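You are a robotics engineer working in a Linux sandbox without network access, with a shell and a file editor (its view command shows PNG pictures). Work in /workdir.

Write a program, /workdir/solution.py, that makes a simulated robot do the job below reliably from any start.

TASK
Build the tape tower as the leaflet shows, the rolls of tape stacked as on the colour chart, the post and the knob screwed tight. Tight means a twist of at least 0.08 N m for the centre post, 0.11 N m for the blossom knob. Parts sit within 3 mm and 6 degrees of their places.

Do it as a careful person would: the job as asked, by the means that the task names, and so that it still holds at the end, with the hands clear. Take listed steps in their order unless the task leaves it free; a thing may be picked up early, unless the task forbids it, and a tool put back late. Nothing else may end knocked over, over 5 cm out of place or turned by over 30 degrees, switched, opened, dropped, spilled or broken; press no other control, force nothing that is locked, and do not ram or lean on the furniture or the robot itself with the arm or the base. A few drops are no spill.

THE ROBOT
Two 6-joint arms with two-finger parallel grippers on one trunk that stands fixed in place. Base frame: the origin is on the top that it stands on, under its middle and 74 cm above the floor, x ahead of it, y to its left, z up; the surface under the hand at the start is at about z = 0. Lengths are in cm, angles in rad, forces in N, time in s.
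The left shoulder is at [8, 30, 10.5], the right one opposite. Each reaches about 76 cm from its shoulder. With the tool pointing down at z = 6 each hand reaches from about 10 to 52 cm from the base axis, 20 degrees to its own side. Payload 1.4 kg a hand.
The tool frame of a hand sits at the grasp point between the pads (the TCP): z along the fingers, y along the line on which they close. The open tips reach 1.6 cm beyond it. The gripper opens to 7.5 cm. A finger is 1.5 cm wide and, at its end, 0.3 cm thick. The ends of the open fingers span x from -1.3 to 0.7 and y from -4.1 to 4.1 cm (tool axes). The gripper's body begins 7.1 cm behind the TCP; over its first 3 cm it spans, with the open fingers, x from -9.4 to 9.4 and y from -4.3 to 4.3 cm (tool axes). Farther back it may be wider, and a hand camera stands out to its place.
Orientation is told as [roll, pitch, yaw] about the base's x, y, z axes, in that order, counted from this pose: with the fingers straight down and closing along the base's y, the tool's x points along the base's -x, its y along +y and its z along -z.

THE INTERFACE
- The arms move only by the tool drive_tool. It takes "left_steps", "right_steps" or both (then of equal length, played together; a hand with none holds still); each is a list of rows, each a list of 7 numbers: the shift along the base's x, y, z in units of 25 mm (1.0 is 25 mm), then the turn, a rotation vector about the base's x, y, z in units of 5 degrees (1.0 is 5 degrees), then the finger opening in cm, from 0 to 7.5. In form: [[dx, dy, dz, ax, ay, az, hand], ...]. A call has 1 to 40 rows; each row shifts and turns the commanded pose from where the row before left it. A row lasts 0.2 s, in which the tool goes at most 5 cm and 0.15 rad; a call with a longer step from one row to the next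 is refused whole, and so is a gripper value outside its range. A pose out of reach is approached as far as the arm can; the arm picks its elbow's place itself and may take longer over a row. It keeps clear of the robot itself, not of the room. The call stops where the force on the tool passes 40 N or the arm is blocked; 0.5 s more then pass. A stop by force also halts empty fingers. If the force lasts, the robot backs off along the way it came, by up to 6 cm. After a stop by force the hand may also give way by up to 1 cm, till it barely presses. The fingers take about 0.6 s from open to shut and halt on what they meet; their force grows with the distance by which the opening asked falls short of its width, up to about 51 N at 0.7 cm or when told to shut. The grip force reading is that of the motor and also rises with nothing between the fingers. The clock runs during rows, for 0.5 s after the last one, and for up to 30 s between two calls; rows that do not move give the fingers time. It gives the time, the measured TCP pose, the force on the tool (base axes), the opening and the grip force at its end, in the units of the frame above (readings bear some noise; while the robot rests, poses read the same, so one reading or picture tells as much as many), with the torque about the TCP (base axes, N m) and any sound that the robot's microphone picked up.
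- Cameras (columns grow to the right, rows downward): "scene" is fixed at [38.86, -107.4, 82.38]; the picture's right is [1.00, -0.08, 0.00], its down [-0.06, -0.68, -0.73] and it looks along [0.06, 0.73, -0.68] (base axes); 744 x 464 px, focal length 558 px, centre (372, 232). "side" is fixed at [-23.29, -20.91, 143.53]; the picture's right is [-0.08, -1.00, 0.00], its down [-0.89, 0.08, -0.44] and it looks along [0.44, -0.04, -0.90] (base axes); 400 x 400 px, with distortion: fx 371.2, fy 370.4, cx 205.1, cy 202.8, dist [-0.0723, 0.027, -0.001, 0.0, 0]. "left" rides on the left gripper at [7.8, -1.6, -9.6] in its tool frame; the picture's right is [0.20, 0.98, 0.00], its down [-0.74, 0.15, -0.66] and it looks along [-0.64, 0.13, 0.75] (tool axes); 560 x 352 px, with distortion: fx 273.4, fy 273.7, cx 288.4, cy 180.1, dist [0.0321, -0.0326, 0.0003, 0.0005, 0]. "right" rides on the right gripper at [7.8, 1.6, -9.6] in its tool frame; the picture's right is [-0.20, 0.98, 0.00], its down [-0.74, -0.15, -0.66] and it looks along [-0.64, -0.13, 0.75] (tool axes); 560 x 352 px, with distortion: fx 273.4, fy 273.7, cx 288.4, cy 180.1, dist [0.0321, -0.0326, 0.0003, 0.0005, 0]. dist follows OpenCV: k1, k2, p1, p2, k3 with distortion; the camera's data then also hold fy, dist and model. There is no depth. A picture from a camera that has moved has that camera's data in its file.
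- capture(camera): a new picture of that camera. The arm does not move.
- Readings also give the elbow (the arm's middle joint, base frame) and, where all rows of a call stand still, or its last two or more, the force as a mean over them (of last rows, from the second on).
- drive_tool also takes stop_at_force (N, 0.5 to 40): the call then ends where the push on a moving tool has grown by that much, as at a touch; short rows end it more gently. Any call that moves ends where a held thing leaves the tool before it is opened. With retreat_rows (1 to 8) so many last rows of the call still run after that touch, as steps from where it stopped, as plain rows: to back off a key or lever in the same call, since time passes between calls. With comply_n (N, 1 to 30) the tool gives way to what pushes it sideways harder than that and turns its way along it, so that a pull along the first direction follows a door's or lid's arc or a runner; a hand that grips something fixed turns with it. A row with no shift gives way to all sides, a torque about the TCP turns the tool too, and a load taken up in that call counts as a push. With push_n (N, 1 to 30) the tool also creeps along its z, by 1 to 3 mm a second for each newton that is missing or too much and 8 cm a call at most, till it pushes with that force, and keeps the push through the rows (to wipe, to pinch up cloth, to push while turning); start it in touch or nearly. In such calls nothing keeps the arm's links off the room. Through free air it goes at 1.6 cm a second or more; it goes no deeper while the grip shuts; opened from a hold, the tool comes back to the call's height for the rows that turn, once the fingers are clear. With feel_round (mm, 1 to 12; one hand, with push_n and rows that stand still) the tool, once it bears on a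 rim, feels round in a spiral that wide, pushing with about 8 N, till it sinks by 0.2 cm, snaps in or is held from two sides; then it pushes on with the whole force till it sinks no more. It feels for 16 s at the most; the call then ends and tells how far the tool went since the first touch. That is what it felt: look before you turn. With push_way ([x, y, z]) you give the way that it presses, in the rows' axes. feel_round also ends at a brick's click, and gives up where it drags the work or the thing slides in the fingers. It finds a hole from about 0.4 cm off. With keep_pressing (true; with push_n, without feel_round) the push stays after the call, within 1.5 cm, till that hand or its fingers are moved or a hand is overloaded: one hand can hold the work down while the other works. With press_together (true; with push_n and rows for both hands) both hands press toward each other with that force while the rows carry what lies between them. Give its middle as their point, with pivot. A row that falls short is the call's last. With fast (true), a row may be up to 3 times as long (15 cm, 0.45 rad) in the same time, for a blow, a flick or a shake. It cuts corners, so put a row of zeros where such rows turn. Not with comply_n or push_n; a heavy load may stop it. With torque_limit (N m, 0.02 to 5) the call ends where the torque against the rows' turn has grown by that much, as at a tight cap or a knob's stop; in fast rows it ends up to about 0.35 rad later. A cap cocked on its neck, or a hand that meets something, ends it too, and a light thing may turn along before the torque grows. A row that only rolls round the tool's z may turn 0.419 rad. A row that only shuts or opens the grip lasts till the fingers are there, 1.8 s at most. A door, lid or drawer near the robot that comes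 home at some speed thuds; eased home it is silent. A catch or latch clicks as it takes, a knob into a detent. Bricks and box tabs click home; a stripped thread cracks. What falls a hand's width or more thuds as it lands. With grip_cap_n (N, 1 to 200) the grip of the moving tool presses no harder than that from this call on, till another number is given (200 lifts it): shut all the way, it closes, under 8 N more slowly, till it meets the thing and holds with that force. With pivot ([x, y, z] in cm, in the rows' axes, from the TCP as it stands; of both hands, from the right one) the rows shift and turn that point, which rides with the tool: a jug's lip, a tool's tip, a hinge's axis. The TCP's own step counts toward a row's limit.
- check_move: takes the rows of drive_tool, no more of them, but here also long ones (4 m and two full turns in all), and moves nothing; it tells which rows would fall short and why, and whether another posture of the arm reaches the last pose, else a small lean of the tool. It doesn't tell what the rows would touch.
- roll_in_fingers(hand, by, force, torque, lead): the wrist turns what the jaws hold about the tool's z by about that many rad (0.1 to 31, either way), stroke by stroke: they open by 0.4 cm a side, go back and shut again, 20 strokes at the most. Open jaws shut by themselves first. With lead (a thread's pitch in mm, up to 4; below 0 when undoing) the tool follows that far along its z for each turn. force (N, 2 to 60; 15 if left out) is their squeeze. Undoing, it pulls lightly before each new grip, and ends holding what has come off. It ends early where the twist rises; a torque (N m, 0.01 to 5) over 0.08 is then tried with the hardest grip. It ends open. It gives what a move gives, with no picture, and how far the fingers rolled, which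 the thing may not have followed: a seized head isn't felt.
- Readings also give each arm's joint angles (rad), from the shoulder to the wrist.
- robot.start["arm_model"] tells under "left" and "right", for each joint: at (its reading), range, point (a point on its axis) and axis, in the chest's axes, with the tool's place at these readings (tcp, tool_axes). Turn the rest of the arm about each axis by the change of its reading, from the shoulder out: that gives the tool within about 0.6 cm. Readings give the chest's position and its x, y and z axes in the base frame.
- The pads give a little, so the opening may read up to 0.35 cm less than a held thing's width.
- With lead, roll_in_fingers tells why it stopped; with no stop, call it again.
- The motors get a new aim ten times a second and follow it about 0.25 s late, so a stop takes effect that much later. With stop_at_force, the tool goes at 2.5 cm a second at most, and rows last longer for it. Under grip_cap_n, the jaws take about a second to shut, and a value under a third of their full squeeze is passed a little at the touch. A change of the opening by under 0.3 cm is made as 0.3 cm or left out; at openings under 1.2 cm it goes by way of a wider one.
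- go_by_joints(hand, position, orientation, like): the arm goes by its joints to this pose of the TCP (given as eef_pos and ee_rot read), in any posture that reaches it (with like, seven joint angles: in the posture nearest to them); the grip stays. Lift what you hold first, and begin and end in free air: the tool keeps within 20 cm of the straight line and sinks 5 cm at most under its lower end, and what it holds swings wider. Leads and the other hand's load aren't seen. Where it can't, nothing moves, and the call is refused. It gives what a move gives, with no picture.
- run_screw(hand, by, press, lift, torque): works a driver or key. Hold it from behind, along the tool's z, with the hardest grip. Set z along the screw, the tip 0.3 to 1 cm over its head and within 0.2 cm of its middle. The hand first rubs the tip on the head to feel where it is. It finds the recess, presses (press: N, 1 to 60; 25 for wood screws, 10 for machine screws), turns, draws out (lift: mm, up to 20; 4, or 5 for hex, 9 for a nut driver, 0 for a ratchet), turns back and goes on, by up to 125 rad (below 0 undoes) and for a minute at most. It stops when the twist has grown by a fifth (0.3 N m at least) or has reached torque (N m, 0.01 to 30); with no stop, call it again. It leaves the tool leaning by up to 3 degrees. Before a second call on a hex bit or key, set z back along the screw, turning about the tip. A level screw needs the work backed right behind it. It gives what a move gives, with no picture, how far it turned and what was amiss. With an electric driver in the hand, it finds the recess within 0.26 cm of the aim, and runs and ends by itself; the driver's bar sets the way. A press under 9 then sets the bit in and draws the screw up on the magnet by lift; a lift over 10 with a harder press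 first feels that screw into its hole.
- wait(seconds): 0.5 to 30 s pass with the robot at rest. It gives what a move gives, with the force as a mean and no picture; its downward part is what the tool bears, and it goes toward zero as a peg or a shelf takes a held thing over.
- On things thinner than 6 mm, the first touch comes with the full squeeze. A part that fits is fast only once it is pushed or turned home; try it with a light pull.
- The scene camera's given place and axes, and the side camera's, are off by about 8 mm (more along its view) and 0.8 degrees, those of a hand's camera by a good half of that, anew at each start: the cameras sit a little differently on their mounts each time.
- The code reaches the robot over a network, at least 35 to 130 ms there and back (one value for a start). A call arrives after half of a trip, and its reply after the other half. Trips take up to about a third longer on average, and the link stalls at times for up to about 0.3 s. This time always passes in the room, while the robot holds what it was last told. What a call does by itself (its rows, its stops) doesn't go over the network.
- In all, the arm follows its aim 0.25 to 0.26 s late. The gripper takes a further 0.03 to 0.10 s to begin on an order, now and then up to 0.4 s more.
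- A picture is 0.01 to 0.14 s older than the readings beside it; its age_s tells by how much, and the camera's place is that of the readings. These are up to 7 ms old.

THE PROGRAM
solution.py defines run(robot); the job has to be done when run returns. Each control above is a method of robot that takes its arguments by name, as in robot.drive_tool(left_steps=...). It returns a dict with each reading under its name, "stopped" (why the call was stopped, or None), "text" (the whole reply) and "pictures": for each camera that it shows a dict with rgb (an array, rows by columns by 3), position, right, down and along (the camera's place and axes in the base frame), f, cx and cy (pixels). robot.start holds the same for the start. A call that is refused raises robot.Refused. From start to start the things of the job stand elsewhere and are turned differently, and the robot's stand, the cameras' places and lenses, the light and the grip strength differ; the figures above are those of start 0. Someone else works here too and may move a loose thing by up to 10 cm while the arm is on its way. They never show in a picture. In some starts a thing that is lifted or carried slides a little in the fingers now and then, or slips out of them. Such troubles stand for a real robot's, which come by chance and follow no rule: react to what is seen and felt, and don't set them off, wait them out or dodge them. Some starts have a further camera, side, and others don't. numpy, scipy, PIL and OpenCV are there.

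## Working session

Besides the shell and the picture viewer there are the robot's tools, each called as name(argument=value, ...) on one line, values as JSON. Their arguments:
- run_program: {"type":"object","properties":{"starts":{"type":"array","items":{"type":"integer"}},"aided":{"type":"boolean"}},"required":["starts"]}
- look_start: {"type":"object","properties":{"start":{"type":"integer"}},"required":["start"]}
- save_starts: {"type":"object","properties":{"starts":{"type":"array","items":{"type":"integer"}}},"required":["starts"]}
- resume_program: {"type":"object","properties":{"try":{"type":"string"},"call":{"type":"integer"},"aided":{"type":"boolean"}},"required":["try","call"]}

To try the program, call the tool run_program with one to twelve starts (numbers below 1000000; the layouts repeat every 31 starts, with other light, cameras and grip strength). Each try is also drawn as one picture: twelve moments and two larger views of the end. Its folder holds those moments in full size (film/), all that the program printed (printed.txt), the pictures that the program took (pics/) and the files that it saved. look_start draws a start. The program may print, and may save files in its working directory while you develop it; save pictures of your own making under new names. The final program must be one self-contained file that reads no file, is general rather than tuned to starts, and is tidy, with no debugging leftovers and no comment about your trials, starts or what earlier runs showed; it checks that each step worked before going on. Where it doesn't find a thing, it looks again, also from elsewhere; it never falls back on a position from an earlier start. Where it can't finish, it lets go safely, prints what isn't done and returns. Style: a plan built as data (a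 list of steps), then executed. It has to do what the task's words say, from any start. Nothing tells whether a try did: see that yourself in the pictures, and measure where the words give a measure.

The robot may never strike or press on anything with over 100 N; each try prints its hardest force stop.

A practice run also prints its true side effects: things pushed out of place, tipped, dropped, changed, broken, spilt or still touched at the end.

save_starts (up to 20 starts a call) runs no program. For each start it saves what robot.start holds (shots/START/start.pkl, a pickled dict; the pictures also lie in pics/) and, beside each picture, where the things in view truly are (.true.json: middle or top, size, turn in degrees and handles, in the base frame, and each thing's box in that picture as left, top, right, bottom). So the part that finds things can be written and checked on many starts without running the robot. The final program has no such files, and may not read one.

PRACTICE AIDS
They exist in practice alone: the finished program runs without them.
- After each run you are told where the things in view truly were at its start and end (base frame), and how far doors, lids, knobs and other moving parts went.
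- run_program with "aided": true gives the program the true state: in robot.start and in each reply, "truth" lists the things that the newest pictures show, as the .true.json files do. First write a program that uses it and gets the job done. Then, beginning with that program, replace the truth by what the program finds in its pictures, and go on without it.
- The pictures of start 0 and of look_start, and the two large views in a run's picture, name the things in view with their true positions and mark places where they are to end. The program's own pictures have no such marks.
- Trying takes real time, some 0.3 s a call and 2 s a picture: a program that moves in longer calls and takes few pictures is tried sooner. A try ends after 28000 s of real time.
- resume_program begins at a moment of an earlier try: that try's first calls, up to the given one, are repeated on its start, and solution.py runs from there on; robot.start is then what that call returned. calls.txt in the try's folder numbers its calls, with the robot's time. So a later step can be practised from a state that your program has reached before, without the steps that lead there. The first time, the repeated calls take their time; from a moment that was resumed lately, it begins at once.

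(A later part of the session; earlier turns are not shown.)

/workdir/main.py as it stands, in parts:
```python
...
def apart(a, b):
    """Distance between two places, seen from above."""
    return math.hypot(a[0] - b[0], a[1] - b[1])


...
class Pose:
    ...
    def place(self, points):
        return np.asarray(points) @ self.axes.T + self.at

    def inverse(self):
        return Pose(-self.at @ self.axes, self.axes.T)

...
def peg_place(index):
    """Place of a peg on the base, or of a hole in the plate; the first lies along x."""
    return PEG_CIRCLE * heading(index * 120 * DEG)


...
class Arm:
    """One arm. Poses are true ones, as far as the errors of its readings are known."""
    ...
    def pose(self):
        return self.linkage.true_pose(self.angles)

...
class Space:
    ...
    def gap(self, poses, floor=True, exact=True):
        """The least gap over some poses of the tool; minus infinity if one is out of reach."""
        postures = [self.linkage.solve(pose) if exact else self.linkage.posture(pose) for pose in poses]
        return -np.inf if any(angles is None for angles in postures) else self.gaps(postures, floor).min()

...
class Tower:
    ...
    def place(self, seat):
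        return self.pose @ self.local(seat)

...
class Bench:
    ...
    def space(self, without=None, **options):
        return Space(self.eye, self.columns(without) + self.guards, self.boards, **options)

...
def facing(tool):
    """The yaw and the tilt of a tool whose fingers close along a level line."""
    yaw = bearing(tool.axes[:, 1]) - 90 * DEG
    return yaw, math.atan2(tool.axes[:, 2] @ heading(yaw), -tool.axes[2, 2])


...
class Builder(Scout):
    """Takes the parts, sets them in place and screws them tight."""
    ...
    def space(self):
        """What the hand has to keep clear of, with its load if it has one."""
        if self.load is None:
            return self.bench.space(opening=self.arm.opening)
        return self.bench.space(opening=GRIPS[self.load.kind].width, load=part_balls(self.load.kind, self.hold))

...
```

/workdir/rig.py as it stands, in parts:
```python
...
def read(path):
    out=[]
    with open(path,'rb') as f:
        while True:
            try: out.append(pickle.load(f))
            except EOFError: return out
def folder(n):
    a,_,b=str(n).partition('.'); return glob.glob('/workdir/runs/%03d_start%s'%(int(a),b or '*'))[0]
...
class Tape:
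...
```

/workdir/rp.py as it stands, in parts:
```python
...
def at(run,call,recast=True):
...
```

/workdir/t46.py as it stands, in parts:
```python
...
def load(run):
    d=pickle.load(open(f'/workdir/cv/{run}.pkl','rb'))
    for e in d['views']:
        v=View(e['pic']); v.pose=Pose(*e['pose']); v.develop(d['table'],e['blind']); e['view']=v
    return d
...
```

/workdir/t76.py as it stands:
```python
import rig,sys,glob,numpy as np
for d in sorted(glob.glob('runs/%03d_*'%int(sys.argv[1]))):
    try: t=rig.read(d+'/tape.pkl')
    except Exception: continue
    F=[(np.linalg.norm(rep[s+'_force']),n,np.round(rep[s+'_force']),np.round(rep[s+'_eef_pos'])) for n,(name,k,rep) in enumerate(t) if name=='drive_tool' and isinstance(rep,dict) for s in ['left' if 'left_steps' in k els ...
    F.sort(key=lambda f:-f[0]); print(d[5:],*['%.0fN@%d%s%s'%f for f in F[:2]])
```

run_program(starts=[141,126,130,148,152,154,135,137])

```text
start 141: the program ran to its end; ended at 1169 s after 1066 calls; force stops 0; side effects: none; picture: runs/057_start141/film.png
truly, at the start (base frame, cm): wooden spindle middle [47.6, 63.0, 3.8], turned 87.0 degrees; wooden spindle middle [3.7, 48.4, 3.8], turned -28.0 degrees; wooden spindle middle [30.4, 54.5, 3.8], turned 84.0 degrees; red tape roll middle [32.7, 45.9, 0.8], turned -120.0 degrees; orange tape roll middle [41.3, 25.3, 0.8], turned -40.0 degrees; yellow tape roll middle [15.2, 25.2, 0.8], turned -7.0 degrees; white tape roll middle [24.5, 10.7, 0.8], turned 37.0 degrees; blue tape roll middle [22.9, 47.8, 0.8], turned -110.0 degrees; teal tape roll middle [43.4, 36.8, 0.8], turned 93.0 degrees; green tape roll middle [19.3, 0.2, 0.8], turned 99.0 degrees; grey tape roll middle [21.9, 68.9, 0.8], turned 24.0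 degrees; black tape roll middle [17.0, 57.8, 0.8], turned 118.0 degrees; brown tape roll middle [13.0, 15.7, 0.8], turned -38.0 degrees; purple tape roll middle [38.1, 54.9, 0.8], turned -31.0 degrees; pink tape roll middle [44.9, 10.5, 0.8], turned -112.0 degrees; pink top plate middle [41.6, -1.5, 1.0], turned -79.0 degrees
truly, at the end (base frame, cm): wooden spindle middle [24.2, 30.0, 5.8], turned 79.0 degrees; wooden spindle middle [31.4, 25.8, 5.8], turned -139.0 degrees; wooden spindle middle [31.4, 34.2, 5.8], turned 44.0 degrees; red tape roll middle [31.4, 34.2, 2.8], turned -143.0 degrees; orange tape roll middle [31.3, 34.1, 4.3], turned -37.0 degrees; yellow tape roll middle [31.5, 34.2, 5.8], turned -42.0 degrees; white tape roll middle [31.4, 34.3, 7.3], turned 96.0 degrees; blue tape roll middle [31.4, 25.8, 2.8], turned 177.0 degrees; teal tape roll middle [31.3, 25.8, 4.3], turned 57.0 degrees; green tape roll middle [31.2, 25.8, 5.8], turned 157.0 degrees; grey tape roll middle [31.3, 25.8, 7.3], turned -55.0 degrees; black tape roll middle [24.2, 30.0, 2.8], turned 78.0 degrees; brown tape roll middle [24.2, 30.0, 4.3], turned 15.0 degrees; purple tape roll middle [24.1, 29.9, 5.8], turned -55.0 degrees; pink tape roll middle [24.1, 30.0, 7.3], turned -85.0 degrees; pink top plate middle [27.8, 30.1, 9.7], turned -90.0 degrees
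The tape tower is built.

start 126: the program ran to its end; ended at 1220 s after 1051 calls; force stops 0; side effects: none; picture: runs/057_start126/film.png
truly, at the start (base frame, cm): wooden spindle middle [57.1, -29.5, 3.8], turned -4.0 degrees; wooden spindle middle [10.2, 3.5, 3.8], turned -129.0 degrees; wooden spindle middle [35.2, -4.8, 3.8], turned 6.0 degrees; red tape roll middle [45.2, -6.0, 0.8], turned -167.0 degrees; orange tape roll middle [32.5, -33.9, 0.8], turned -125.0 degrees; yellow tape roll middle [25.5, -30.5, 0.8], turned 18.0 degrees; white tape roll middle [53.5, -48.2, 0.8], turned 28.0 degrees; blue tape roll middle [42.2, -45.6, 0.8], turned 18.0 degrees; teal tape roll middle [21.2, 4.1, 0.8], turned -4.0 degrees; green tape roll middle [43.9, -54.5, 0.8], turned -101.0 degrees; grey tape roll middle [33.9, 3.1, 0.8], turned 154.0 degrees; black tape roll middle [9.8, -16.0, 0.8], turned 80.0 degrees; brown tape roll middle [52.8, -38.5, 0.8], turned -155.0 degrees; purple tape roll middle [51.4, -13.8, 0.8], turned 164.0 degrees; pink tape roll middle [68.6, -54.2, 0.8], turned -135.0 degrees; pink top plate middle [71.6, -26.1, 1.0], turned -76.0 degrees
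truly, at the end (base frame, cm): wooden spindle middle [38.3, -25.3, 5.8], turned -1.0 degrees; wooden spindle middle [46.4, -23.1, 5.8], turned 155.0 degrees; wooden spindle middle [40.5, -17.2, 5.8], turned 14.0 degrees; red tape roll middle [40.5, -17.2, 2.8], turned -149.0 degrees; orange tape roll middle [40.5, -17.2, 4.3], turned -66.0 degrees; yellow tape roll middle [40.4, -17.1, 5.8], turned 86.0 degrees; white tape roll middle [40.4, -17.2, 7.3], turned 100.0 degrees; blue tape roll middle [46.3, -23.0, 2.8], turned 52.0 degrees; teal tape roll middle [46.4, -23.1, 4.3], turned -63.0 degrees; green tape roll middle [46.3, -23.2, 5.8], turned -57.0 degrees; grey tape roll middle [46.3, -23.3, 7.3], turned 111.0 degrees; black tape roll middle [38.4, -25.3, 2.8], turned 55.0 degrees; brown tape roll middle [38.1, -25.4, 4.3], turned -104.0 degrees; purple tape roll middle [38.2, -25.4, 5.8], turned -179.0 degrees; pink tape roll middle [38.2, -25.3, 7.3], turned -106.0 degrees; pink top plate middle [40.8, -22.7, 9.7], turned -45.0 degrees
Trouble while trying to stack the grey roll at the back right: the tower doesn't show
The tape tower is built.

start 130: the program ran to its end; ended at 1209 s after 1019 calls; force stops 0; side effects: none; picture: runs/057_start130/film.png
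truly, at the start (base frame, cm): wooden spindle middle [30.0, 36.0, 3.8], turned -42.0 degrees; wooden spindle middle [31.6, 5.0, 3.8], turned 60.0 degrees; wooden spindle middle [36.1, 57.9, 3.8], turned -164.0 degrees; red tape roll middle [36.7, 50.0, 0.8], turned -108.0 degrees; orange tape roll middle [17.5, 6.7, 0.8], turned 5.0 degrees; yellow tape roll middle [34.0, 42.9, 0.8], turned -55.0 degrees; white tape roll middle [15.9, 15.0, 0.8], turned -9.0 degrees; blue tape roll middle [6.9, 8.9, 0.8], turned 140.0 degrees; teal tape roll middle [41.9, 20.8, 0.8], turned 54.0 degrees; green tape roll middle [30.0, -8.8, 0.8], turned 85.0 degrees; grey tape roll middle [20.8, 39.1, 0.8], turned 44.0 degrees; black tape roll middle [12.2, 21.8, 0.8], turned 117.0 degrees; brown tape roll middle [36.1, -15.5, 0.8], turned -166.0 degrees; purple tape roll middle [13.0, 41.0, 0.8], turned -74.0 degrees; pink tape roll middle [25.6, -18.0, 0.8], turned 106.0 degrees; pink top plate middle [42.3, 2.2, 1.0], turned -10.0 degrees
truly, at the end (base frame, cm): wooden spindle middle [31.3, 24.2, 5.8], turned -55.0 degrees; wooden spindle middle [24.1, 20.1, 5.8], turned 89.0 degrees; wooden spindle middle [31.3, 15.9, 5.8], turned 120.0 degrees; red tape roll middle [31.3, 24.2, 2.8], turned -65.0 degrees; orange tape roll middle [31.2, 24.1, 4.3], turned 71.0 degrees; yellow tape roll middle [31.4, 24.1, 5.8], turned -79.0 degrees; white tape roll middle [31.4, 24.1, 7.3], turned 36.0 degrees; blue tape roll middle [31.3, 15.9, 2.8], turned 154.0 degrees; teal tape roll middle [31.2, 15.8, 4.3], turned 24.0 degrees; green tape roll middle [31.2, 15.9, 5.8], turned 114.0 degrees; grey tape roll middle [31.2, 15.8, 7.3], turned -49.0 degrees; black tape roll middle [24.0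, 20.1, 2.8], turned 114.0 degrees; brown tape roll middle [24.0, 20.1, 4.3], turned -125.0 degrees; purple tape roll middle [24.1, 20.2, 5.8], turned -90.0 degrees; pink tape roll middle [24.1, 20.1, 7.3], turned 144.0 degrees; pink top plate middle [29.6, 19.0, 9.7], turned 30.0 degrees
The tape tower is built.

start 148: the program ran to its end; ended at 1207 s after 1094 calls; force stops 0; side effects: none; picture: runs/057_start148/film.png
truly, at the start (base frame, cm): wooden spindle middle [37.4, 32.1, 3.8], turned -107.0 degrees; wooden spindle middle [36.1, 45.5, 3.8], turned -115.0 degrees; wooden spindle middle [27.1, -7.7, 3.8], turned 33.0 degrees; red tape roll middle [11.6, 18.9, 0.8], turned 52.0 degrees; orange tape roll middle [38.1, -7.6, 0.8], turned 75.0 degrees; yellow tape roll middle [44.6, 25.8, 0.8], turned 154.0 degrees; white tape roll middle [29.7, 23.3, 0.8], turned -174.0 degrees; blue tape roll middle [12.9, -2.3, 0.8], turned 150.0 degrees; teal tape roll middle [41.3, 13.9, 0.8], turned 9.0 degrees; green tape roll middle [5.8, 6.8, 0.8], turned -167.0 degrees; grey tape roll middle [56.0, 16.1, 0.8], turned 59.0 degrees; black tape roll middle [60.5, 24.8, 0.8], turned -40.0 degrees; brown tape roll middle [7.8, -16.9, 0.8], turned 27.0 degrees; purple tape roll middle [45.6, 39.4, 0.8], turned 162.0 degrees; pink tape roll middle [18.6, 17.2, 0.8], turned -136.0 degrees; pink top plate middle [19.9, -20.4, 1.0], turned 47.0 degrees
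truly, at the end (base frame, cm): wooden spindle middle [32.2, 9.1, 5.8], turned -150.0 degrees; wooden spindle middle [26.2, 3.2, 5.8], turned 162.0 degrees; wooden spindle middle [24.1, 11.2, 5.8], turned 48.0 degrees; orange tape roll middle [32.2, 9.2, 4.3], turned 101.0 degrees; yellow tape roll middle [32.0, 9.2, 5.8], turned 120.0 degrees; white tape roll middle [32.1, 9.2, 7.3], turned 163.0 degrees; blue tape roll middle [26.2, 3.2, 2.8], turned 175.0 degrees; teal tape roll middle [26.1, 3.2, 4.3], turned -20.0 degrees; green tape roll middle [26.3, 3.3, 5.8], turned 22.0 degrees; grey tape roll middle [26.2, 3.3, 7.3], turned 21.0 degrees; black tape roll middle [24.0, 11.3, 2.8], turned -81.0 degrees; brown tape roll middle [24.0, 11.3, 4.3], turned 83.0 degrees; purple tape roll middle [24.0, 11.3, 5.8], turned 100.0 degrees; pink tape roll middle [24.1, 11.3, 7.3], turned -166.0 degrees; pink top plate middle [28.6, 8.1, 9.7], turned 105.0 degrees; centre post middle [27.5, 7.8, 6.9], turned -112.0 degrees
The tape tower is built.

start 152: the program ran to its end; ended at 1183 s after 1019 calls; force stops 0; side effects: none; picture: runs/057_start152/film.png
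truly, at the start (base frame, cm): wooden spindle middle [34.7, -9.5, 3.8], turned 50.0 degrees; wooden spindle middle [34.8, -0.5, 3.8], turned 55.0 degrees; wooden spindle middle [5.9, -15.3, 3.8], turned 41.0 degrees; red tape roll middle [54.0, -30.1, 0.8], turned 165.0 degrees; orange tape roll middle [43.8, -1.9, 0.8], turned -61.0 degrees; yellow tape roll middle [26.5, -3.0, 0.8], turned 118.0 degrees; white tape roll middle [42.8, -38.7, 0.8], turned 153.0 degrees; blue tape roll middle [75.7, -39.0, 0.8], turned 124.0 degrees; teal tape roll middle [20.6, -8.7, 0.8], turned 97.0 degrees; green tape roll middle [53.0, -42.6, 0.8], turned 144.0 degrees; grey tape roll middle [28.3, -15.5, 0.8], turned -145.0 degrees; black tape roll middle [12.0, -18.7, 0.8], turned -3.0 degrees; brown tape roll middle [60.1, -48.0, 0.8], turned -22.0 degrees; purple tape roll middle [34.6, -40.2, 0.8], turned 46.0 degrees; pink tape roll middle [22.4, -27.5, 0.8], turned 96.0 degrees; pink top plate middle [66.9, -27.3, 1.0], turned 135.0 degrees
truly, at the end (base frame, cm): wooden spindle middle [46.4, -23.2, 5.8], turned 22.0 degrees; wooden spindle middle [38.3, -25.2, 5.8], turned 17.0 degrees; wooden spindle middle [40.5, -17.2, 5.8], turned 15.0 degrees; red tape roll middle [40.5, -17.2, 2.8], turned -144.0 degrees; orange tape roll middle [40.5, -17.2, 4.3], turned -48.0 degrees; yellow tape roll middle [40.6, -17.1, 5.8], turned 115.0 degrees; white tape roll middle [40.4, -17.3, 7.3], turned -143.0 degrees; blue tape roll middle [46.2, -23.1, 2.8], turned 115.0 degrees; teal tape roll middle [46.4, -23.2, 4.3], turned 50.0 degrees; green tape roll middle [46.4, -23.1, 5.8], turned 169.0 degrees; grey tape roll middle [46.5, -23.1, 7.3], turned -169.0 degrees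; black tape roll middle [38.3, -25.2, 2.8], turned -119.0 degrees; brown tape roll middle [38.2, -25.4, 4.3], turned 4.0 degrees; purple tape roll middle [38.4, -25.2, 5.8], turned 89.0 degrees; pink tape roll middle [38.3, -25.3, 7.3], turned 124.0 degrees; pink top plate middle [41.4, -20.7, 9.7], turned -166.0 degrees
The tape tower is built.

start 154: the program ran to its end; ended at 1137 s after 1018 calls; force stops 0; side effects: none; picture: runs/057_start154/film.png
truly, at the start (base frame, cm): wooden spindle middle [35.3, -8.0, 3.8], turned 100.0 degrees; wooden spindle middle [15.0, -3.5, 3.8], turned -74.0 degrees; wooden spindle middle [21.3, -20.2, 3.8], turned 30.0 degrees; red tape roll middle [27.5, -29.5, 0.8], turned -170.0 degrees; orange tape roll middle [72.1, -46.4, 0.8], turned -15.0 degrees; yellow tape roll middle [23.1, -12.8, 0.8], turned 13.0 degrees; white tape roll middle [43.4, -5.9, 0.8], turned 147.0 degrees; blue tape roll middle [53.4, -38.4, 0.8], turned -9.0 degrees; teal tape roll middle [11.5, -18.1, 0.8], turned -3.0 degrees; green tape roll middle [29.8, -37.4, 0.8], turned -81.0 degrees; grey tape roll middle [30.1, 1.7, 0.8], turned -121.0 degrees; black tape roll middle [33.6, 7.7, 0.8], turned 164.0 degrees; brown tape roll middle [47.1, -43.7, 0.8], turned 108.0 degrees; purple tape roll middle [58.1, -20.7, 0.8], turned -109.0 degrees; pink tape roll middle [50.2, -9.8, 0.8], turned -149.0 degrees; pink top plate middle [63.0, -31.9, 1.0], turned 117.0 degrees
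truly, at the end (base frame, cm): wooden spindle middle [46.3, -23.2, 5.8], turned 72.0 degrees; wooden spindle middle [38.2, -25.3, 5.8], turned -136.0 degrees; wooden spindle middle [40.4, -17.3, 5.8], turned 63.0 degrees; red tape roll middle [40.3, -17.3, 2.8], turned -106.0 degrees; orange tape roll middle [40.3, -17.3, 4.3], turned 53.0 degrees; yellow tape roll middle [40.3, -17.3, 5.8], turned 18.0 degrees; white tape roll middle [40.3, -17.4, 7.3], turned 172.0 degrees; blue tape roll middle [46.1, -23.2, 2.8], turned 10.0 degrees; teal tape roll middle [46.1, -23.2, 4.3], turned -13.0 degrees; green tape roll middle [46.2, -23.1, 5.8], turned -54.0 degrees; grey tape roll middle [46.2, -23.1, 7.3], turned -135.0 degrees; black tape roll middle [38.2, -25.4, 2.8], turned 133.0 degrees; brown tape roll middle [38.1, -25.3, 4.3], turned 163.0 degrees; purple tape roll middle [38.2, -25.3, 5.8], turned -77.0 degrees; pink tape roll middle [38.2, -25.4, 7.3], turned -165.0 degrees; pink top plate middle [42.8, -22.2, 9.7], turned 75.0 degrees
The tape tower is built.

start 135: the program ran to its end; ended at 1152 s after 997 calls; force stops 0; side effects: none; picture: runs/057_start135/film.png
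truly, at the start (base frame, cm): wooden spindle middle [58.1, -21.2, 3.8], turned 8.0 degrees; wooden spindle middle [32.3, -5.7, 3.8], turned -58.0 degrees; wooden spindle middle [31.1, 10.0, 3.8], turned 2.0 degrees; red tape roll middle [12.5, -14.1, 0.8], turned -154.0 degrees; orange tape roll middle [55.4, -42.3, 0.8], turned -113.0 degrees; yellow tape roll middle [29.7, 1.1, 0.8], turned -5.0 degrees; white tape roll middle [32.2, -34.4, 0.8], turned 12.0 degrees; blue tape roll middle [47.4, -36.8, 0.8], turned 127.0 degrees; teal tape roll middle [26.9, -19.1, 0.8], turned 56.0 degrees; green tape roll middle [47.9, -47.3, 0.8], turned -155.0 degrees; grey tape roll middle [43.9, -1.9, 0.8], turned -163.0 degrees; black tape roll middle [20.4, -11.9, 0.8], turned 121.0 degrees; brown tape roll middle [73.3, -39.4, 0.8], turned 52.0 degrees; purple tape roll middle [49.0, -10.7, 0.8], turned 114.0 degrees; pink tape roll middle [24.6, -27.6, 0.8], turned -141.0 degrees; pink top plate middle [66.1, -30.1, 1.0], turned -104.0 degrees
truly, at the end (base frame, cm): wooden spindle middle [38.3, -25.3, 5.8], turned 5.0 degrees; wooden spindle middle [40.5, -17.3, 5.8], turned -53.0 degrees; wooden spindle middle [46.4, -23.2, 5.8], turned -47.0 degrees; red tape roll middle [40.7, -17.3, 2.8], turned -145.0 degrees; orange tape roll middle [40.5, -17.3, 4.3], turned -47.0 degrees; yellow tape roll middle [40.6, -17.3, 5.8], turned -8.0 degrees; white tape roll middle [40.6, -17.3, 7.3], turned 74.0 degrees; blue tape roll middle [46.3, -23.1, 2.8], turned 147.0 degrees; teal tape roll middle [46.4, -23.3, 4.3], turned 36.0 degrees; green tape roll middle [46.4, -23.1, 5.8], turned -123.0 degrees; grey tape roll middle [46.4, -23.3, 7.3], turned 169.0 degrees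; black tape roll middle [38.4, -25.4, 2.8], turned 91.0 degrees; brown tape roll middle [38.2, -25.3, 4.3], turned 73.0 degrees; purple tape roll middle [38.2, -25.3, 5.8], turned 112.0 degrees; pink tape roll middle [38.3, -25.4, 7.3], turned -110.0 degrees; pink top plate middle [40.8, -22.7, 9.7], turned -45.0 degrees
The tape tower is built.

start 137: the program ran to its end; ended at 1231 s after 1146 calls; force stops 0; side effects: none; picture: runs/057_start137/film.png
truly, at the start (base frame, cm): wooden spindle middle [54.6, -25.4, 3.8], turned -140.0 degrees; wooden spindle middle [58.5, -13.0, 3.8], turned -71.0 degrees; wooden spindle middle [39.9, -4.8, 3.8], turned 70.0 degrees; red tape roll middle [28.0, -15.5, 0.8], turned -92.0 degrees; orange tape roll middle [52.0, -37.2, 0.8], turned 137.0 degrees; yellow tape roll middle [25.5, -30.1, 0.8], turned -87.0 degrees; white tape roll middle [53.2, -8.3, 0.8], turned 108.0 degrees; blue tape roll middle [33.1, -43.6, 0.8], turned 55.0 degrees; teal tape roll middle [36.6, -9.9, 0.8], turned -119.0 degrees; green tape roll middle [73.3, -47.5, 0.8], turned -39.0 degrees; grey tape roll middle [18.5, -11.0, 0.8], turned 84.0 degrees; black tape roll middle [29.6, 8.4, 0.8], turned -7.0 degrees; brown tape roll middle [47.4, -52.5, 0.8], turned 86.0 degrees; purple tape roll middle [17.3, -21.6, 0.8], turned 38.0 degrees; pink tape roll middle [55.9, -47.7, 0.8], turned 153.0 degrees; pink top plate middle [65.9, -30.4, 1.0], turned 133.0 degrees
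truly, at the end (base frame, cm): wooden spindle middle [46.3, -23.2, 5.8], turned -167.0 degrees; wooden spindle middle [40.4, -17.3, 5.8], turned -84.0 degrees; wooden spindle middle [38.3, -25.3, 5.8], turned 61.0 degrees; red tape roll middle [40.4, -17.4, 2.8], turned -61.0 degrees; orange tape roll middle [40.3, -17.3, 4.3], turned -163.0 degrees; yellow tape roll middle [40.5, -17.2, 5.8], turned -22.0 degrees; white tape roll middle [40.5, -17.3, 7.3], turned 133.0 degrees; blue tape roll middle [46.4, -23.1, 2.8], turned 91.0 degrees; teal tape roll middle [46.4, -23.2, 4.3], turned 175.0 degrees; green tape roll middle [46.4, -23.2, 5.8], turned -13.0 degrees; grey tape roll middle [46.5, -23.2, 7.3], turned 37.0 degrees; black tape roll middle [38.3, -25.2, 2.8], turned -41.0 degrees; brown tape roll middle [38.3, -25.2, 4.3], turned 153.0 degrees; purple tape roll middle [38.3, -25.3, 5.8], turned 54.0 degrees; pink tape roll middle [38.4, -25.4, 7.3], turned -180.0 degrees; pink top plate middle [41.4, -20.8, 9.7], turned -165.0 degrees
The tape tower is built.
```

```bash
cd /workdir && export OMP_NUM_THREADS=1 OPENBLAS_NUM_THREADS=1; cat nt.sh tr.sh; python3 t76.py 57 | head -20; ls runs/057_start126 | head -20
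```

```text
# nt.sh run[.start] [from [to]] : notes only, with call numbers; PAT filters
F=$(python3 -c "import rig;print(rig.folder('$1'))")
awk -v a=${2:-0} -v b=${3:-999999} '/^[0-9]+ /{n=$1; if(match($0,/-> t[0-9.]+/)) t=substr($0,RSTART+4,RLENGTH-4); if(n>=a&&n<=b&&($0~/STOP|REFUSED/||$0~/ \| /)) print substr($0,1,300); next} {if(n>=a&&n<=b){sub(/^   # /,""); print n, $0}}' $F/trace.txt | grep -Ev "${NOT:- low }" | grep -E "${PAT:-.}" | sed 's/  */ /g; s/\[ /[/g; s/ \]/]/g; s/-0\. /0 /g; s/-0\.\]/0]/g; s/\([ []-\?\)0\./\1./g' | cut -c1-${W:-200}
# tr.sh run[.start] fromcall [tocall]
F=$(python3 -c "import rig;print(rig.folder('$1'))")
awk -v a=$2 -v b=${3:-$2} '/^[0-9]+ /{n=$1} n>=a&&n<=b' $F/trace.txt | sed 's/capture camera=.*/cap/' | sed -e 's/drive_tool [rl]=//; s/, / /g' | tr '\n' '@' | sed 's/@   # / #/g; s/@/\n/g' | cut -c1-${W:-230}
057_start126 13N@672[-12.   4.  -0.][ 70. -56.   4.] 12N@732[-12.  -1.  -1.][ 72. -26.   4.]
057_start130 14N@308[-2.  0. 14.][24. 20.  9.] 11N@307[-2.  1. 11.][24. 20.  9.]
057_start135 12N@624[-11.   3.  -2.][ 64. -41.   3.] 12N@592[-11.   4.   1.][ 74. -40.   5.]
057_start137 15N@359[-5. -1. 14.][ 38. -25.   7.] 13N@358[-5. -2. 12.][ 38. -25.   7.]
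057_start141 29N@633[-14.  -2.  26.][24. 30.  6.] 25N@632[-13.  -2.  21.][24. 30.  6.]
057_start148 11N@252[ 1.  1. 11.][26.  2.  8.] 11N@278[ 0.  2. 11.][24. 11.  9.]
057_start152 11N@632[-10.   3.  -4.][ 56. -47.  10.] 11N@737[-11.   0.  -1.][ 66. -28.   2.]
057_start154 11N@348[-11.   2.  -1.][ 66. -46.   5.] 11N@733[-11.   0.  -1.][ 61. -33.   5.]
calls.txt
film
film.png
pics
printed.txt
solution.py
tape.pkl
trace.txt
used.py
```

View /workdir/runs/057_start148/film.png

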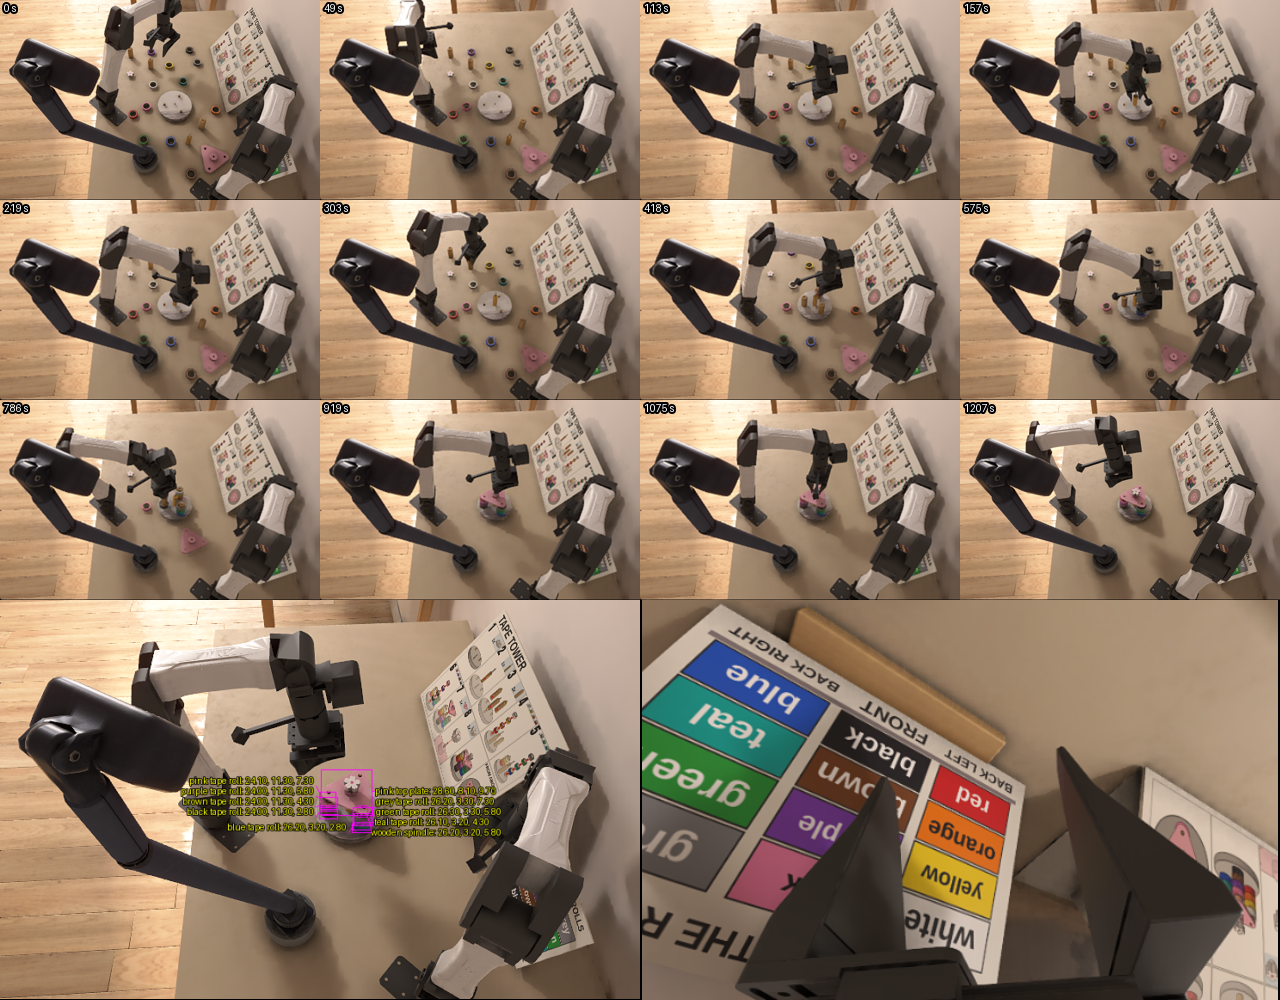

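```bash
cd /workdir && sh tr.sh 57.141 618 640 | head -40; echo; PAT="Trouble|trouble|show" sh nt.sh 57.126 | head; grep -il "thud\|crack" runs/057_*/trace.txt runs/056_*/trace.txt
```

```text
618 n1 d[-0.01 -0.08 -0.7] r[-0.2 -0.1 -0.1] w0.0 -> t689.0 [23.82 29.6 9.77] F[1.2 -1.0 -0.1] T[-0.01 0.07 -0.01] w3.98/12.4 #low [-0.02 -0.05  5.21] 0.03
619 n1 d[0.0 0.05 -0.71] r[0.1 -0.0 0.0] w0.0 -> t689.7 [23.89 29.68 9.02] F[-0.2 -1.1 0.3] T[0.02 0.02 0.02] w4.03/14.7 #low [0.06 0.03 4.45] -0.02
620 n1 d[-0.07 -0.04 -0.71] r[0.1 0.2 -0.0] w0.0 -> t690.5 [23.86 29.63 8.36] F[0.4 0.8 1.9] T[-0.02 0.09 -0.05] w4.03/15.4 #low [0.03 0.01 3.8 ] 0.04
621 n1 d[-0.05 0.01 -0.7] r[-0.3 -0.0 0.1] w0.0 -> t691.3 [23.8 29.68 7.68] F[0.4 0.1 1.5] T[0.04 0.0 0.04] w4.03/15.0 #low [-0.04  0.04  3.13] 0.07
622 n1 d[0.01 -0.05 -0.7] r[-0.1 -0.4 0.0] w0.0 -> t692.0 [23.82 29.57 6.9] F[2.8 1.7 1.7] T[0.01 0.08 -0.04] w4.03/14.6 #low [ 0.01 -0.08  2.33] -0.03
623 n1 d[-0.02 0.06 -0.72] r[0.3 0.4 0.1] w0.0 -> t692.8 [23.86 29.56 6.23] F[-0.1 1.3 1.3] T[-0.01 0.06 -0.03] w4.03/14.6 #low [ 0.05 -0.06  1.67] 0.02
624 n1 d[-0.06 0.07 -0.71] r[-0.0 0.2 0.0] w0.0 -> t693.7 [23.88 29.68 6.0] F[-2.3 -2.5 7.0] T[0.0 -0.37 0.04] w4.03/14.5 #low [0.09 0.05 1.42] 0.49
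625 n1 d[-0.08 -0.05 -0.72] r[-0.0 0.8 -0.2] w0.0 -> t694.4 [23.84 29.65 5.85] F[-5.8 -0.5 10.7] T[0.06 -1.03 0.0] w4.03/15.1 #low [0.04 0.03 1.28] 1.07
626 n1 d[0.0 0.0 -0.3] r[0.0 0.0 0.0] w0.0 -> t695.2 [23.83 29.68 5.77] F[-7.7 -1.5 12.5] T[0.07 -1.05 -0.01] w4.03/14.4 #low [0.03 0.05 1.2 ] 1.29
627 n1 d[0.0 0.0 -0.3] r[0.0 0.0 0.0] w0.0 -> t696.0 [23.83 29.68 5.75] F[-8.6 -1.6 14.0] T[0.1 -1.27 -0.01] w4.03/15.2 #low [0.03 0.05 1.18] 1.57
628 n1 d[0.0 0.0 -0.3] r[0.0 0.0 0.0] w0.0 -> t696.8 [23.87 29.7 5.7] F[-10.4 -1.6 17.7] T[0.12 -1.48 -0.02] w4.03/14.4 #low [0.08 0.07 1.13] 1.82
629 n1 d[0.0 0.0 1.02] r[0.0 0.0 0.0] w0.0 -> t697.5 [23.84 29.69 5.79] F[-7.6 -1.3 8.7] T[0.07 -0.83 0.03] w4.03/15.1 #REST black 1.13 [-0.06  0.  ]
630 n17 d[0.0 0.0 0.0] r[0.0 -0.0 0.0] w0.0 -> t701.5 [23.82 29.64 5.75] F[-5.7 -2.4 9.7] T[0.26 -0.79 -0.18] w4.03/14.7
631 n1 d[-0.02 -0.02 -0.71] r[-0.2 0.2 0.6] w0.0 -> t702.3 [23.82 29.56 5.68] F[-8.0 -2.2 15.2] T[0.28 -1.25 -0.12] w4.03/14.8 #low [ 0.02 -0.07  1.11] 0.63
632 n1 d[-0.02 0.06 -0.72] r[0.1 0.5 0.3] w0.0 -> t703.0 [23.82 29.57 5.64] F[-12.7 -2.2 21.0] T[0.45 -1.82 -0.15] w4.03/14.5 #low [ 0.02 -0.05  1.07] 1.31
633 n1 d[0.0 0.0 -0.3] r[0.0 0.0 0.0] w0.0 -> t703.8 [23.84 29.55 5.61] F[-14.1 -1.8 25.6] T[0.34 -2.04 -0.15] w4.03/14.3 #low [ 0.05 -0.06  1.04] 1.58
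634 n1 d[0.0 0.0 0.78] r[0.0 0.0 0.0] w0.0 -> t704.6 [23.86 29.55 5.64] F[-11.4 -1.8 15.8] T[0.31 -1.34 -0.16] w4.03/14.1 #REST + 1.04
635 n3 d[0.0 0.0 0.0] r[0.0 0.0 0.0] w5.1 -> t706.1 [23.51 29.91 5.67] F[-13.0 -0.3 17.7] T[0.09 -1.68 -0.05] w5.07/0.2
636 n8 d[-0.06 0.45 11.07] r[1.1 -1.7 0.1] w5.1 -> t708.3 [23.38 30.22 14.98] F[-0.2 -1.0 -1.7] T[0.0 -0.08 0.02] w5.12/0.1
637 cap #CONFIRM black [-0.01  0.02 -0.02] 0.0 0.69 24 #DONE stack the black roll at the front
638 check_move l=n6 d[-11.43 -15.45 -12.2] r[-0.8 9.7 -70.3] w6.6 #fetch brown [11.69 15.82  0.26] r 15 [-38.14  10.  ] 6.6
639 n13 d[-12.42 -14.58 -4.69] r[-0.8 9.8 -70.3] w6.6 -> t712.4 [11.16 15.84 10.39] F[1.1 -0.8 1.8] T[0.0 -0.01 0.04] w6.61/0.1
640 cap #hover True [-0.07 -0.   -0.05]

543 TROUBLE stack the grey roll at the back right the tower doesn't show
```

```bash
cd /workdir && export OMP_NUM_THREADS=1 OPENBLAS_NUM_THREADS=1; cat rp.py; sh tr.sh 57.141 596 612 | cut -c1-200| head -20; cat > /tmp/a.py <<'E'
import rp, numpy as np
np.set_printoptions(precision=2,suppress=True)
b=rp.at('57.141',625)
import main as m
arm=b.arm
p=arm.pose
print(p.at, np.degrees(m.facing(p)))
t=b.bench.tower
top=t.pose.place([0,0,2+9.7])
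print('rod top in tool', p.inverse().place(top))
for k in range(3):
    print('pin top',k,p.inverse().place(t.pose.place(m.peg_place(k)+m.UP*9.5)))
sp=b.bench.space(opening=4.0)
print(sp.gap([p],floor=False))
E
PYTHONPATH=/workdir:$PYTHONPATH python3 /tmp/a.py 2>&1 | tail
```

```text
"""rp.at(run, call): replay a run offline up to a call; gives the builder (made with the code of that run, recast to the present code)"""
import rig,importlib.util,sys,gc,numpy as np,main
np.set_printoptions(precision=2,suppress=True,linewidth=200)
def at(run,call,recast=True):
    r=rig.Tape(None,run,call); r.quiet=1
    spec=importlib.util.spec_from_file_location('old',rig.folder(run)+'/used.py'); old=importlib.util.module_from_spec(spec); sys.modules['old']=old; spec.loader.exec_module(old)
    got=[]; i0=old.Builder.__init__
    def init(s,*a): got.append(s); i0(s,*a)
    old.Builder.__init__=init
    try: old.run(r)
    except rig.End as e: assert 'over' in str(e),e
    if recast:
        for o in gc.get_objects():
            c=type(o)
            if getattr(c,'__module__','')=='old' and not isinstance(o,tuple) and hasattr(main,c.__name__): o.__class__=getattr(main,c.__name__)
    at.all=got; return got[-1]
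596 n17 d[-15.37 31.1 -4.41] r[5.4 -7.5 81.0] w6.6 -> t669.4 [15.26 56.74 10.03] F[-0.1 1.9 0.2] T[-0.05 0.03 -0.01] w6.64/0.2
597 cap #hover True [ 0.01 -0.03  0.02]
598 check_move l=n4 d[0.76 2.43 -7.49] r[0.0 0.0 0.0] w6.6
599 n3 d[0.51 1.61 -4.99] r[0.0 0.0 0.0] w6.6 -> t671.1 [15.77 58.43 5.28] F[0.3 -0.5 1.5] T[-0.04 0.0 0.01] w6.64/0.1
600 cap #near [ 0.   -0.05  0.02] 0.78 150 [-0.03 -0.05  0.04] 0.78 90
601 n2 d[0.18 0.58 -2.04] r[0.0 0.0 0.0] w6.6 -> t672.2 [15.97 58.94 3.28] F[-0.2 -0.3 0.5] T[-0.07 0.02 0.05] w6.64/0.1
602 n1 d[0.15 0.06 -0.45] r[-0.1 -0.1 -0.3] w6.6 -> t673.0 [16.2 59.01 2.75] F[-0.1 3.0 1.3] T[-0.05 -0.05 0.02] w6.64/0.1
603 n3 d[0.0 0.0 0.0] r[0.0 0.0 0.0] w0.0 grip_cap_n=14 -> t676.0 [16.13 59.04 2.67] F[0.0 0.2 0.3] T[0.02 -0.01 0.02] w3.95/11.4 #hold [-0.03 -0.    0.73]
604 n3 d[-0.51 -1.19 3.89] r[-0.1 0.0 0.4] w0.0 -> t677.1 [15.51 57.68 6.28] F[1.3 0.4 -1.9] T[0.04 -0.01 0.03] w3.95/11.2
605 check_move l=n5 d[8.16 -27.76 -1.85] r[-2.4 -1.3 -40.3] w0.0
606 n13 d[8.23 -27.71 8.45] r[-2.4 -1.4 -40.3] w0.0 -> t680.7 [23.68 30.36 14.93] F[1.3 2.3 0.7] T[-0.05 0.06 -0.04] w3.95/11.4
607 cap #tower [ 0.01 -0.23 -0.04] 0.1 z 0.14 0.44 77 #inhand [ 0.06  0.04 -0.  ] [-0.1  0.5  0. ] 0.69 61
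608 n2 d[-0.05 -0.36 -2.13] r[0.3 -0.4 0.1] w0.0 -> t681.8 [23.54 29.88 12.88] F[0.8 1.5 -0.3] T[0.0 0.0 -0.02] w3.95/11.1
609 cap #tower [ 0.    0.03 -0.05] 0.1 z 0.09 0.47 78 #inhand [-0.   -0.01 -0.  ] [ 0.  -0.1 -0. ] 0.65 57
610 n1 d[0.31 -0.22 -0.3] r[-0.1 -0.2 -0.2] w0.0 -> t682.7 [23.86 29.69 12.52] F[-0.9 0.8 1.6] T[-0.02 0.05 0.01] w3.95/11.7 #low [-0.    0.03  7.96] -0.06
611 n1 d[-0.02 -0.03 -0.3] r[-0.1 -0.0 -0.2] w0.0 -> t683.5 [23.9 29.58 12.21] F[1.1 0.4 0.6] T[0.01 0.04 -0.02] w3.95/11.1 #low [ 0.05 -0.09  7.65] -0.07
612 n1 d[-0.06 0.08 -0.31] r[0.3 0.1 0.3] w0.0 -> t684.3 [23.92 29.62 12.0] F[-1.0 0.5 0.3] T[-0.03 0.03 -0.03] w3.95/10.9 #low [ 0.07 -0.01  7.44] 0.03
[22.26 29.84  5.15] [31.16 20.72]
rod top in tool [-6.5  -2.55 -4.63]
pin top 0 [-9.69 -0.31 -1.08]
pin top 1 [-1.92  0.01 -4.02]
pin top 2 [-5.54 -7.34 -2.62]
0.6745278373920103
```

```bash
cd /workdir && export OMP_NUM_THREADS=1 OPENBLAS_NUM_THREADS=1; cat rig.py | head -80; cat > t77.py <<'E'
"""t77.py run.start ... : rod/pin tops in the tool frame at every drive near the tower, with the force"""
import rig,importlib.util,sys,numpy as np,pickle
def go(run):
    r=rig.Tape(None,run,10**6); r.quiet=1
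    spec=importlib.util.spec_from_file_location('old',rig.folder(run)+'/used.py'); old=importlib.util.module_from_spec(spec); sys.modules['old']=old; spec.loader.exec_module(old)
    got=[]; i0=old.Builder.__init__; out=[]
    def init(s,*a): got.append(s); i0(s,*a)
    old.Builder.__init__=init
    d0=old.Arm.drive
    def drive(s,*a,**k):
        d0(s,*a,**k)
        b=got[-1]; t=b.bench.tower
        if t is None: return
        p=s.pose
        if old.apart(p.at,t.pose.at)>8 or p.at[2]>11: return
        pts=[('rod' if x.kind=='post' else 'pin',p.inverse().place(t.place(x).place([0,0,9.7 if x.kind=='post' else 7.5])),p.inverse().place(t.place(x).place([0,0,6.7]))) for x in t.filled if x.kind in('post','spindle')]
        out.append((run,r.n if hasattr(r,'n') else 0,b.load.kind if b.load else None,s.read('width'),pts,p.axes.T@np.array(s.read('force')),p.axes.T@np.array(s.read('torque'))))
    old.Arm.drive=drive
    try: old.run(r)
    except rig.End as e: print(run,e)
    pickle.dump(out,open('/tmp/c_%s.pkl'%run,'wb')); print(run,len(out))
for run in sys.argv[1:]: go(run)
E
(python3 t77.py 57.141 57.126 57.130 57.148 56.133 56.142 56.67 > /tmp/o1 2>&1 &  python3 t77.py 57.152 57.154 57.135 57.137 56.65 56.70 >/tmp/o2 2>&1; wait); tail -n 20 /tmp/o1 /tmp/o2 | cut -c1-200
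```

```text
"""dev harness: records calls, replays them for resume / offline debugging."""
import pickle, json, os, glob, time, sys
import numpy as np
class End(BaseException): pass
class Refused(Exception): pass
def read(path):
    out=[]
    with open(path,'rb') as f:
        while True:
            try: out.append(pickle.load(f))
            except EOFError: return out
def folder(n):
    a,_,b=str(n).partition('.'); return glob.glob('/workdir/runs/%03d_start%s'%(int(a),b or '*'))[0]
def brief(k,side=None):
    o={}
    for a,b in k.items():
        if a.endswith('_steps'):
            r=np.array(b); o[a[0]]='n%d d%s r%s w%.1f'%(len(r),(r[:,:3].sum(0)*2.5).round(2).tolist(),(r[:,3:6].sum(0)*5).round(1).tolist(),r[-1,6])
        else: o[a]=np.round(b,2).tolist() if isinstance(b,(list,float)) else b
    return ' '.join(f'{a}={b}' for a,b in o.items())
class Tape:
    def __init__(s,robot=None,past=None,upto=None,record=True):
        s.robot=robot; s.n=0
        s.past=read(folder(past)+'/tape.pkl') if past is not None else [('start',{},dict(robot.start))]
        if upto is not None: s.past=s.past[:upto+1]
        s.start=s.past[0][2]; s.Refused=robot.Refused if robot else Refused
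        s.out=open('tape.pkl','wb') if robot and record else None
        s.txt=open('trace.txt','w') if robot and record else None
        s.put(s.past[0]); s.last=s.start
    def put(s,e):
        if s.out: pickle.dump(e,s.out); s.out.flush()
    def note(s,*a):
        t=' '.join(str(x) for x in a)
        if s.txt: s.txt.write('   # '+t+'\n'); s.txt.flush()
        elif not getattr(s,'quiet',0): print('   #',s.n,t)
    @property
    def live(s): return s.n+1>=len(s.past)
    def __getattr__(s,name):
        if name.startswith('_') or name in('quiet',): raise AttributeError(name)
        def call(**k):
            s.n+=1
            if s.n<len(s.past):
                e=s.past[s.n]
                if e[0]!=name: raise End(f'replay diverged at {s.n}: {e[0]} vs {name}')
                r=e[2]; k=e[1]
            elif s.robot is None: raise End('tape over')
            else:
                try: r=dict(getattr(s.robot,name)(**k))
                except s.Refused as x: r=str(x)
            s.put((name,k,r))
            if s.txt:
                line=f'{s.n} {name} {brief(k)}'
                if isinstance(r,str): line+=' REFUSED '+r
                elif 'time' in r:
                    h=k.get('hand') or ('left' if 'left_steps' in k else 'right' if 'right_steps' in k else getattr(s,'_h','right')); s._h=h
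                    line+=f" -> t{r['time']} {r[h+'_eef_pos']} F{r[h+'_force']} T{r[h+'_torque']} w{r[h+'_width']}/{r[h+'_finger_force']}"
                    extra=[l for l in r['text'].split('\n') if not l.startswith(('left_','right_','time:','chest','left joints','right joints','head pan'))]
                    if r['stopped']: line+=' STOP '+str(r['stopped'])[:200]
                    extra=[l for l in extra if not r['stopped'] or str(r['stopped'])[:40] not in l]
                    if extra: line+=' | '+' | '.join(extra)[:400]
                s.txt.write(line+'\n'); s.txt.flush()
            if isinstance(r,str): raise s.Refused(r)
            if 'time' in r: s.last=r
            return r
        return call
def wrap(robot):
    open('used.py','w').write(open('/workdir/main.py').read())
    if robot.start.get('time',1)>0 :
        n,c=json.load(open('/workdir/resume.json')); return Tape(robot,n,c)
    return Tape(robot)
def use(run):
    """load the version of main that made this run (unless NEW=1)"""
    import importlib.util
    if os.environ.get('NEW'): import main; return main
    spec=importlib.util.spec_from_file_location('main',folder(run)+'/used.py'); m=importlib.util.module_from_spec(spec); sys.modules['main']=m; spec.loader.exec_module(m); return m
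Still running in the background as job /tmp/bash_jobs.1000/4f8246b15e1c (pid 16370).
```

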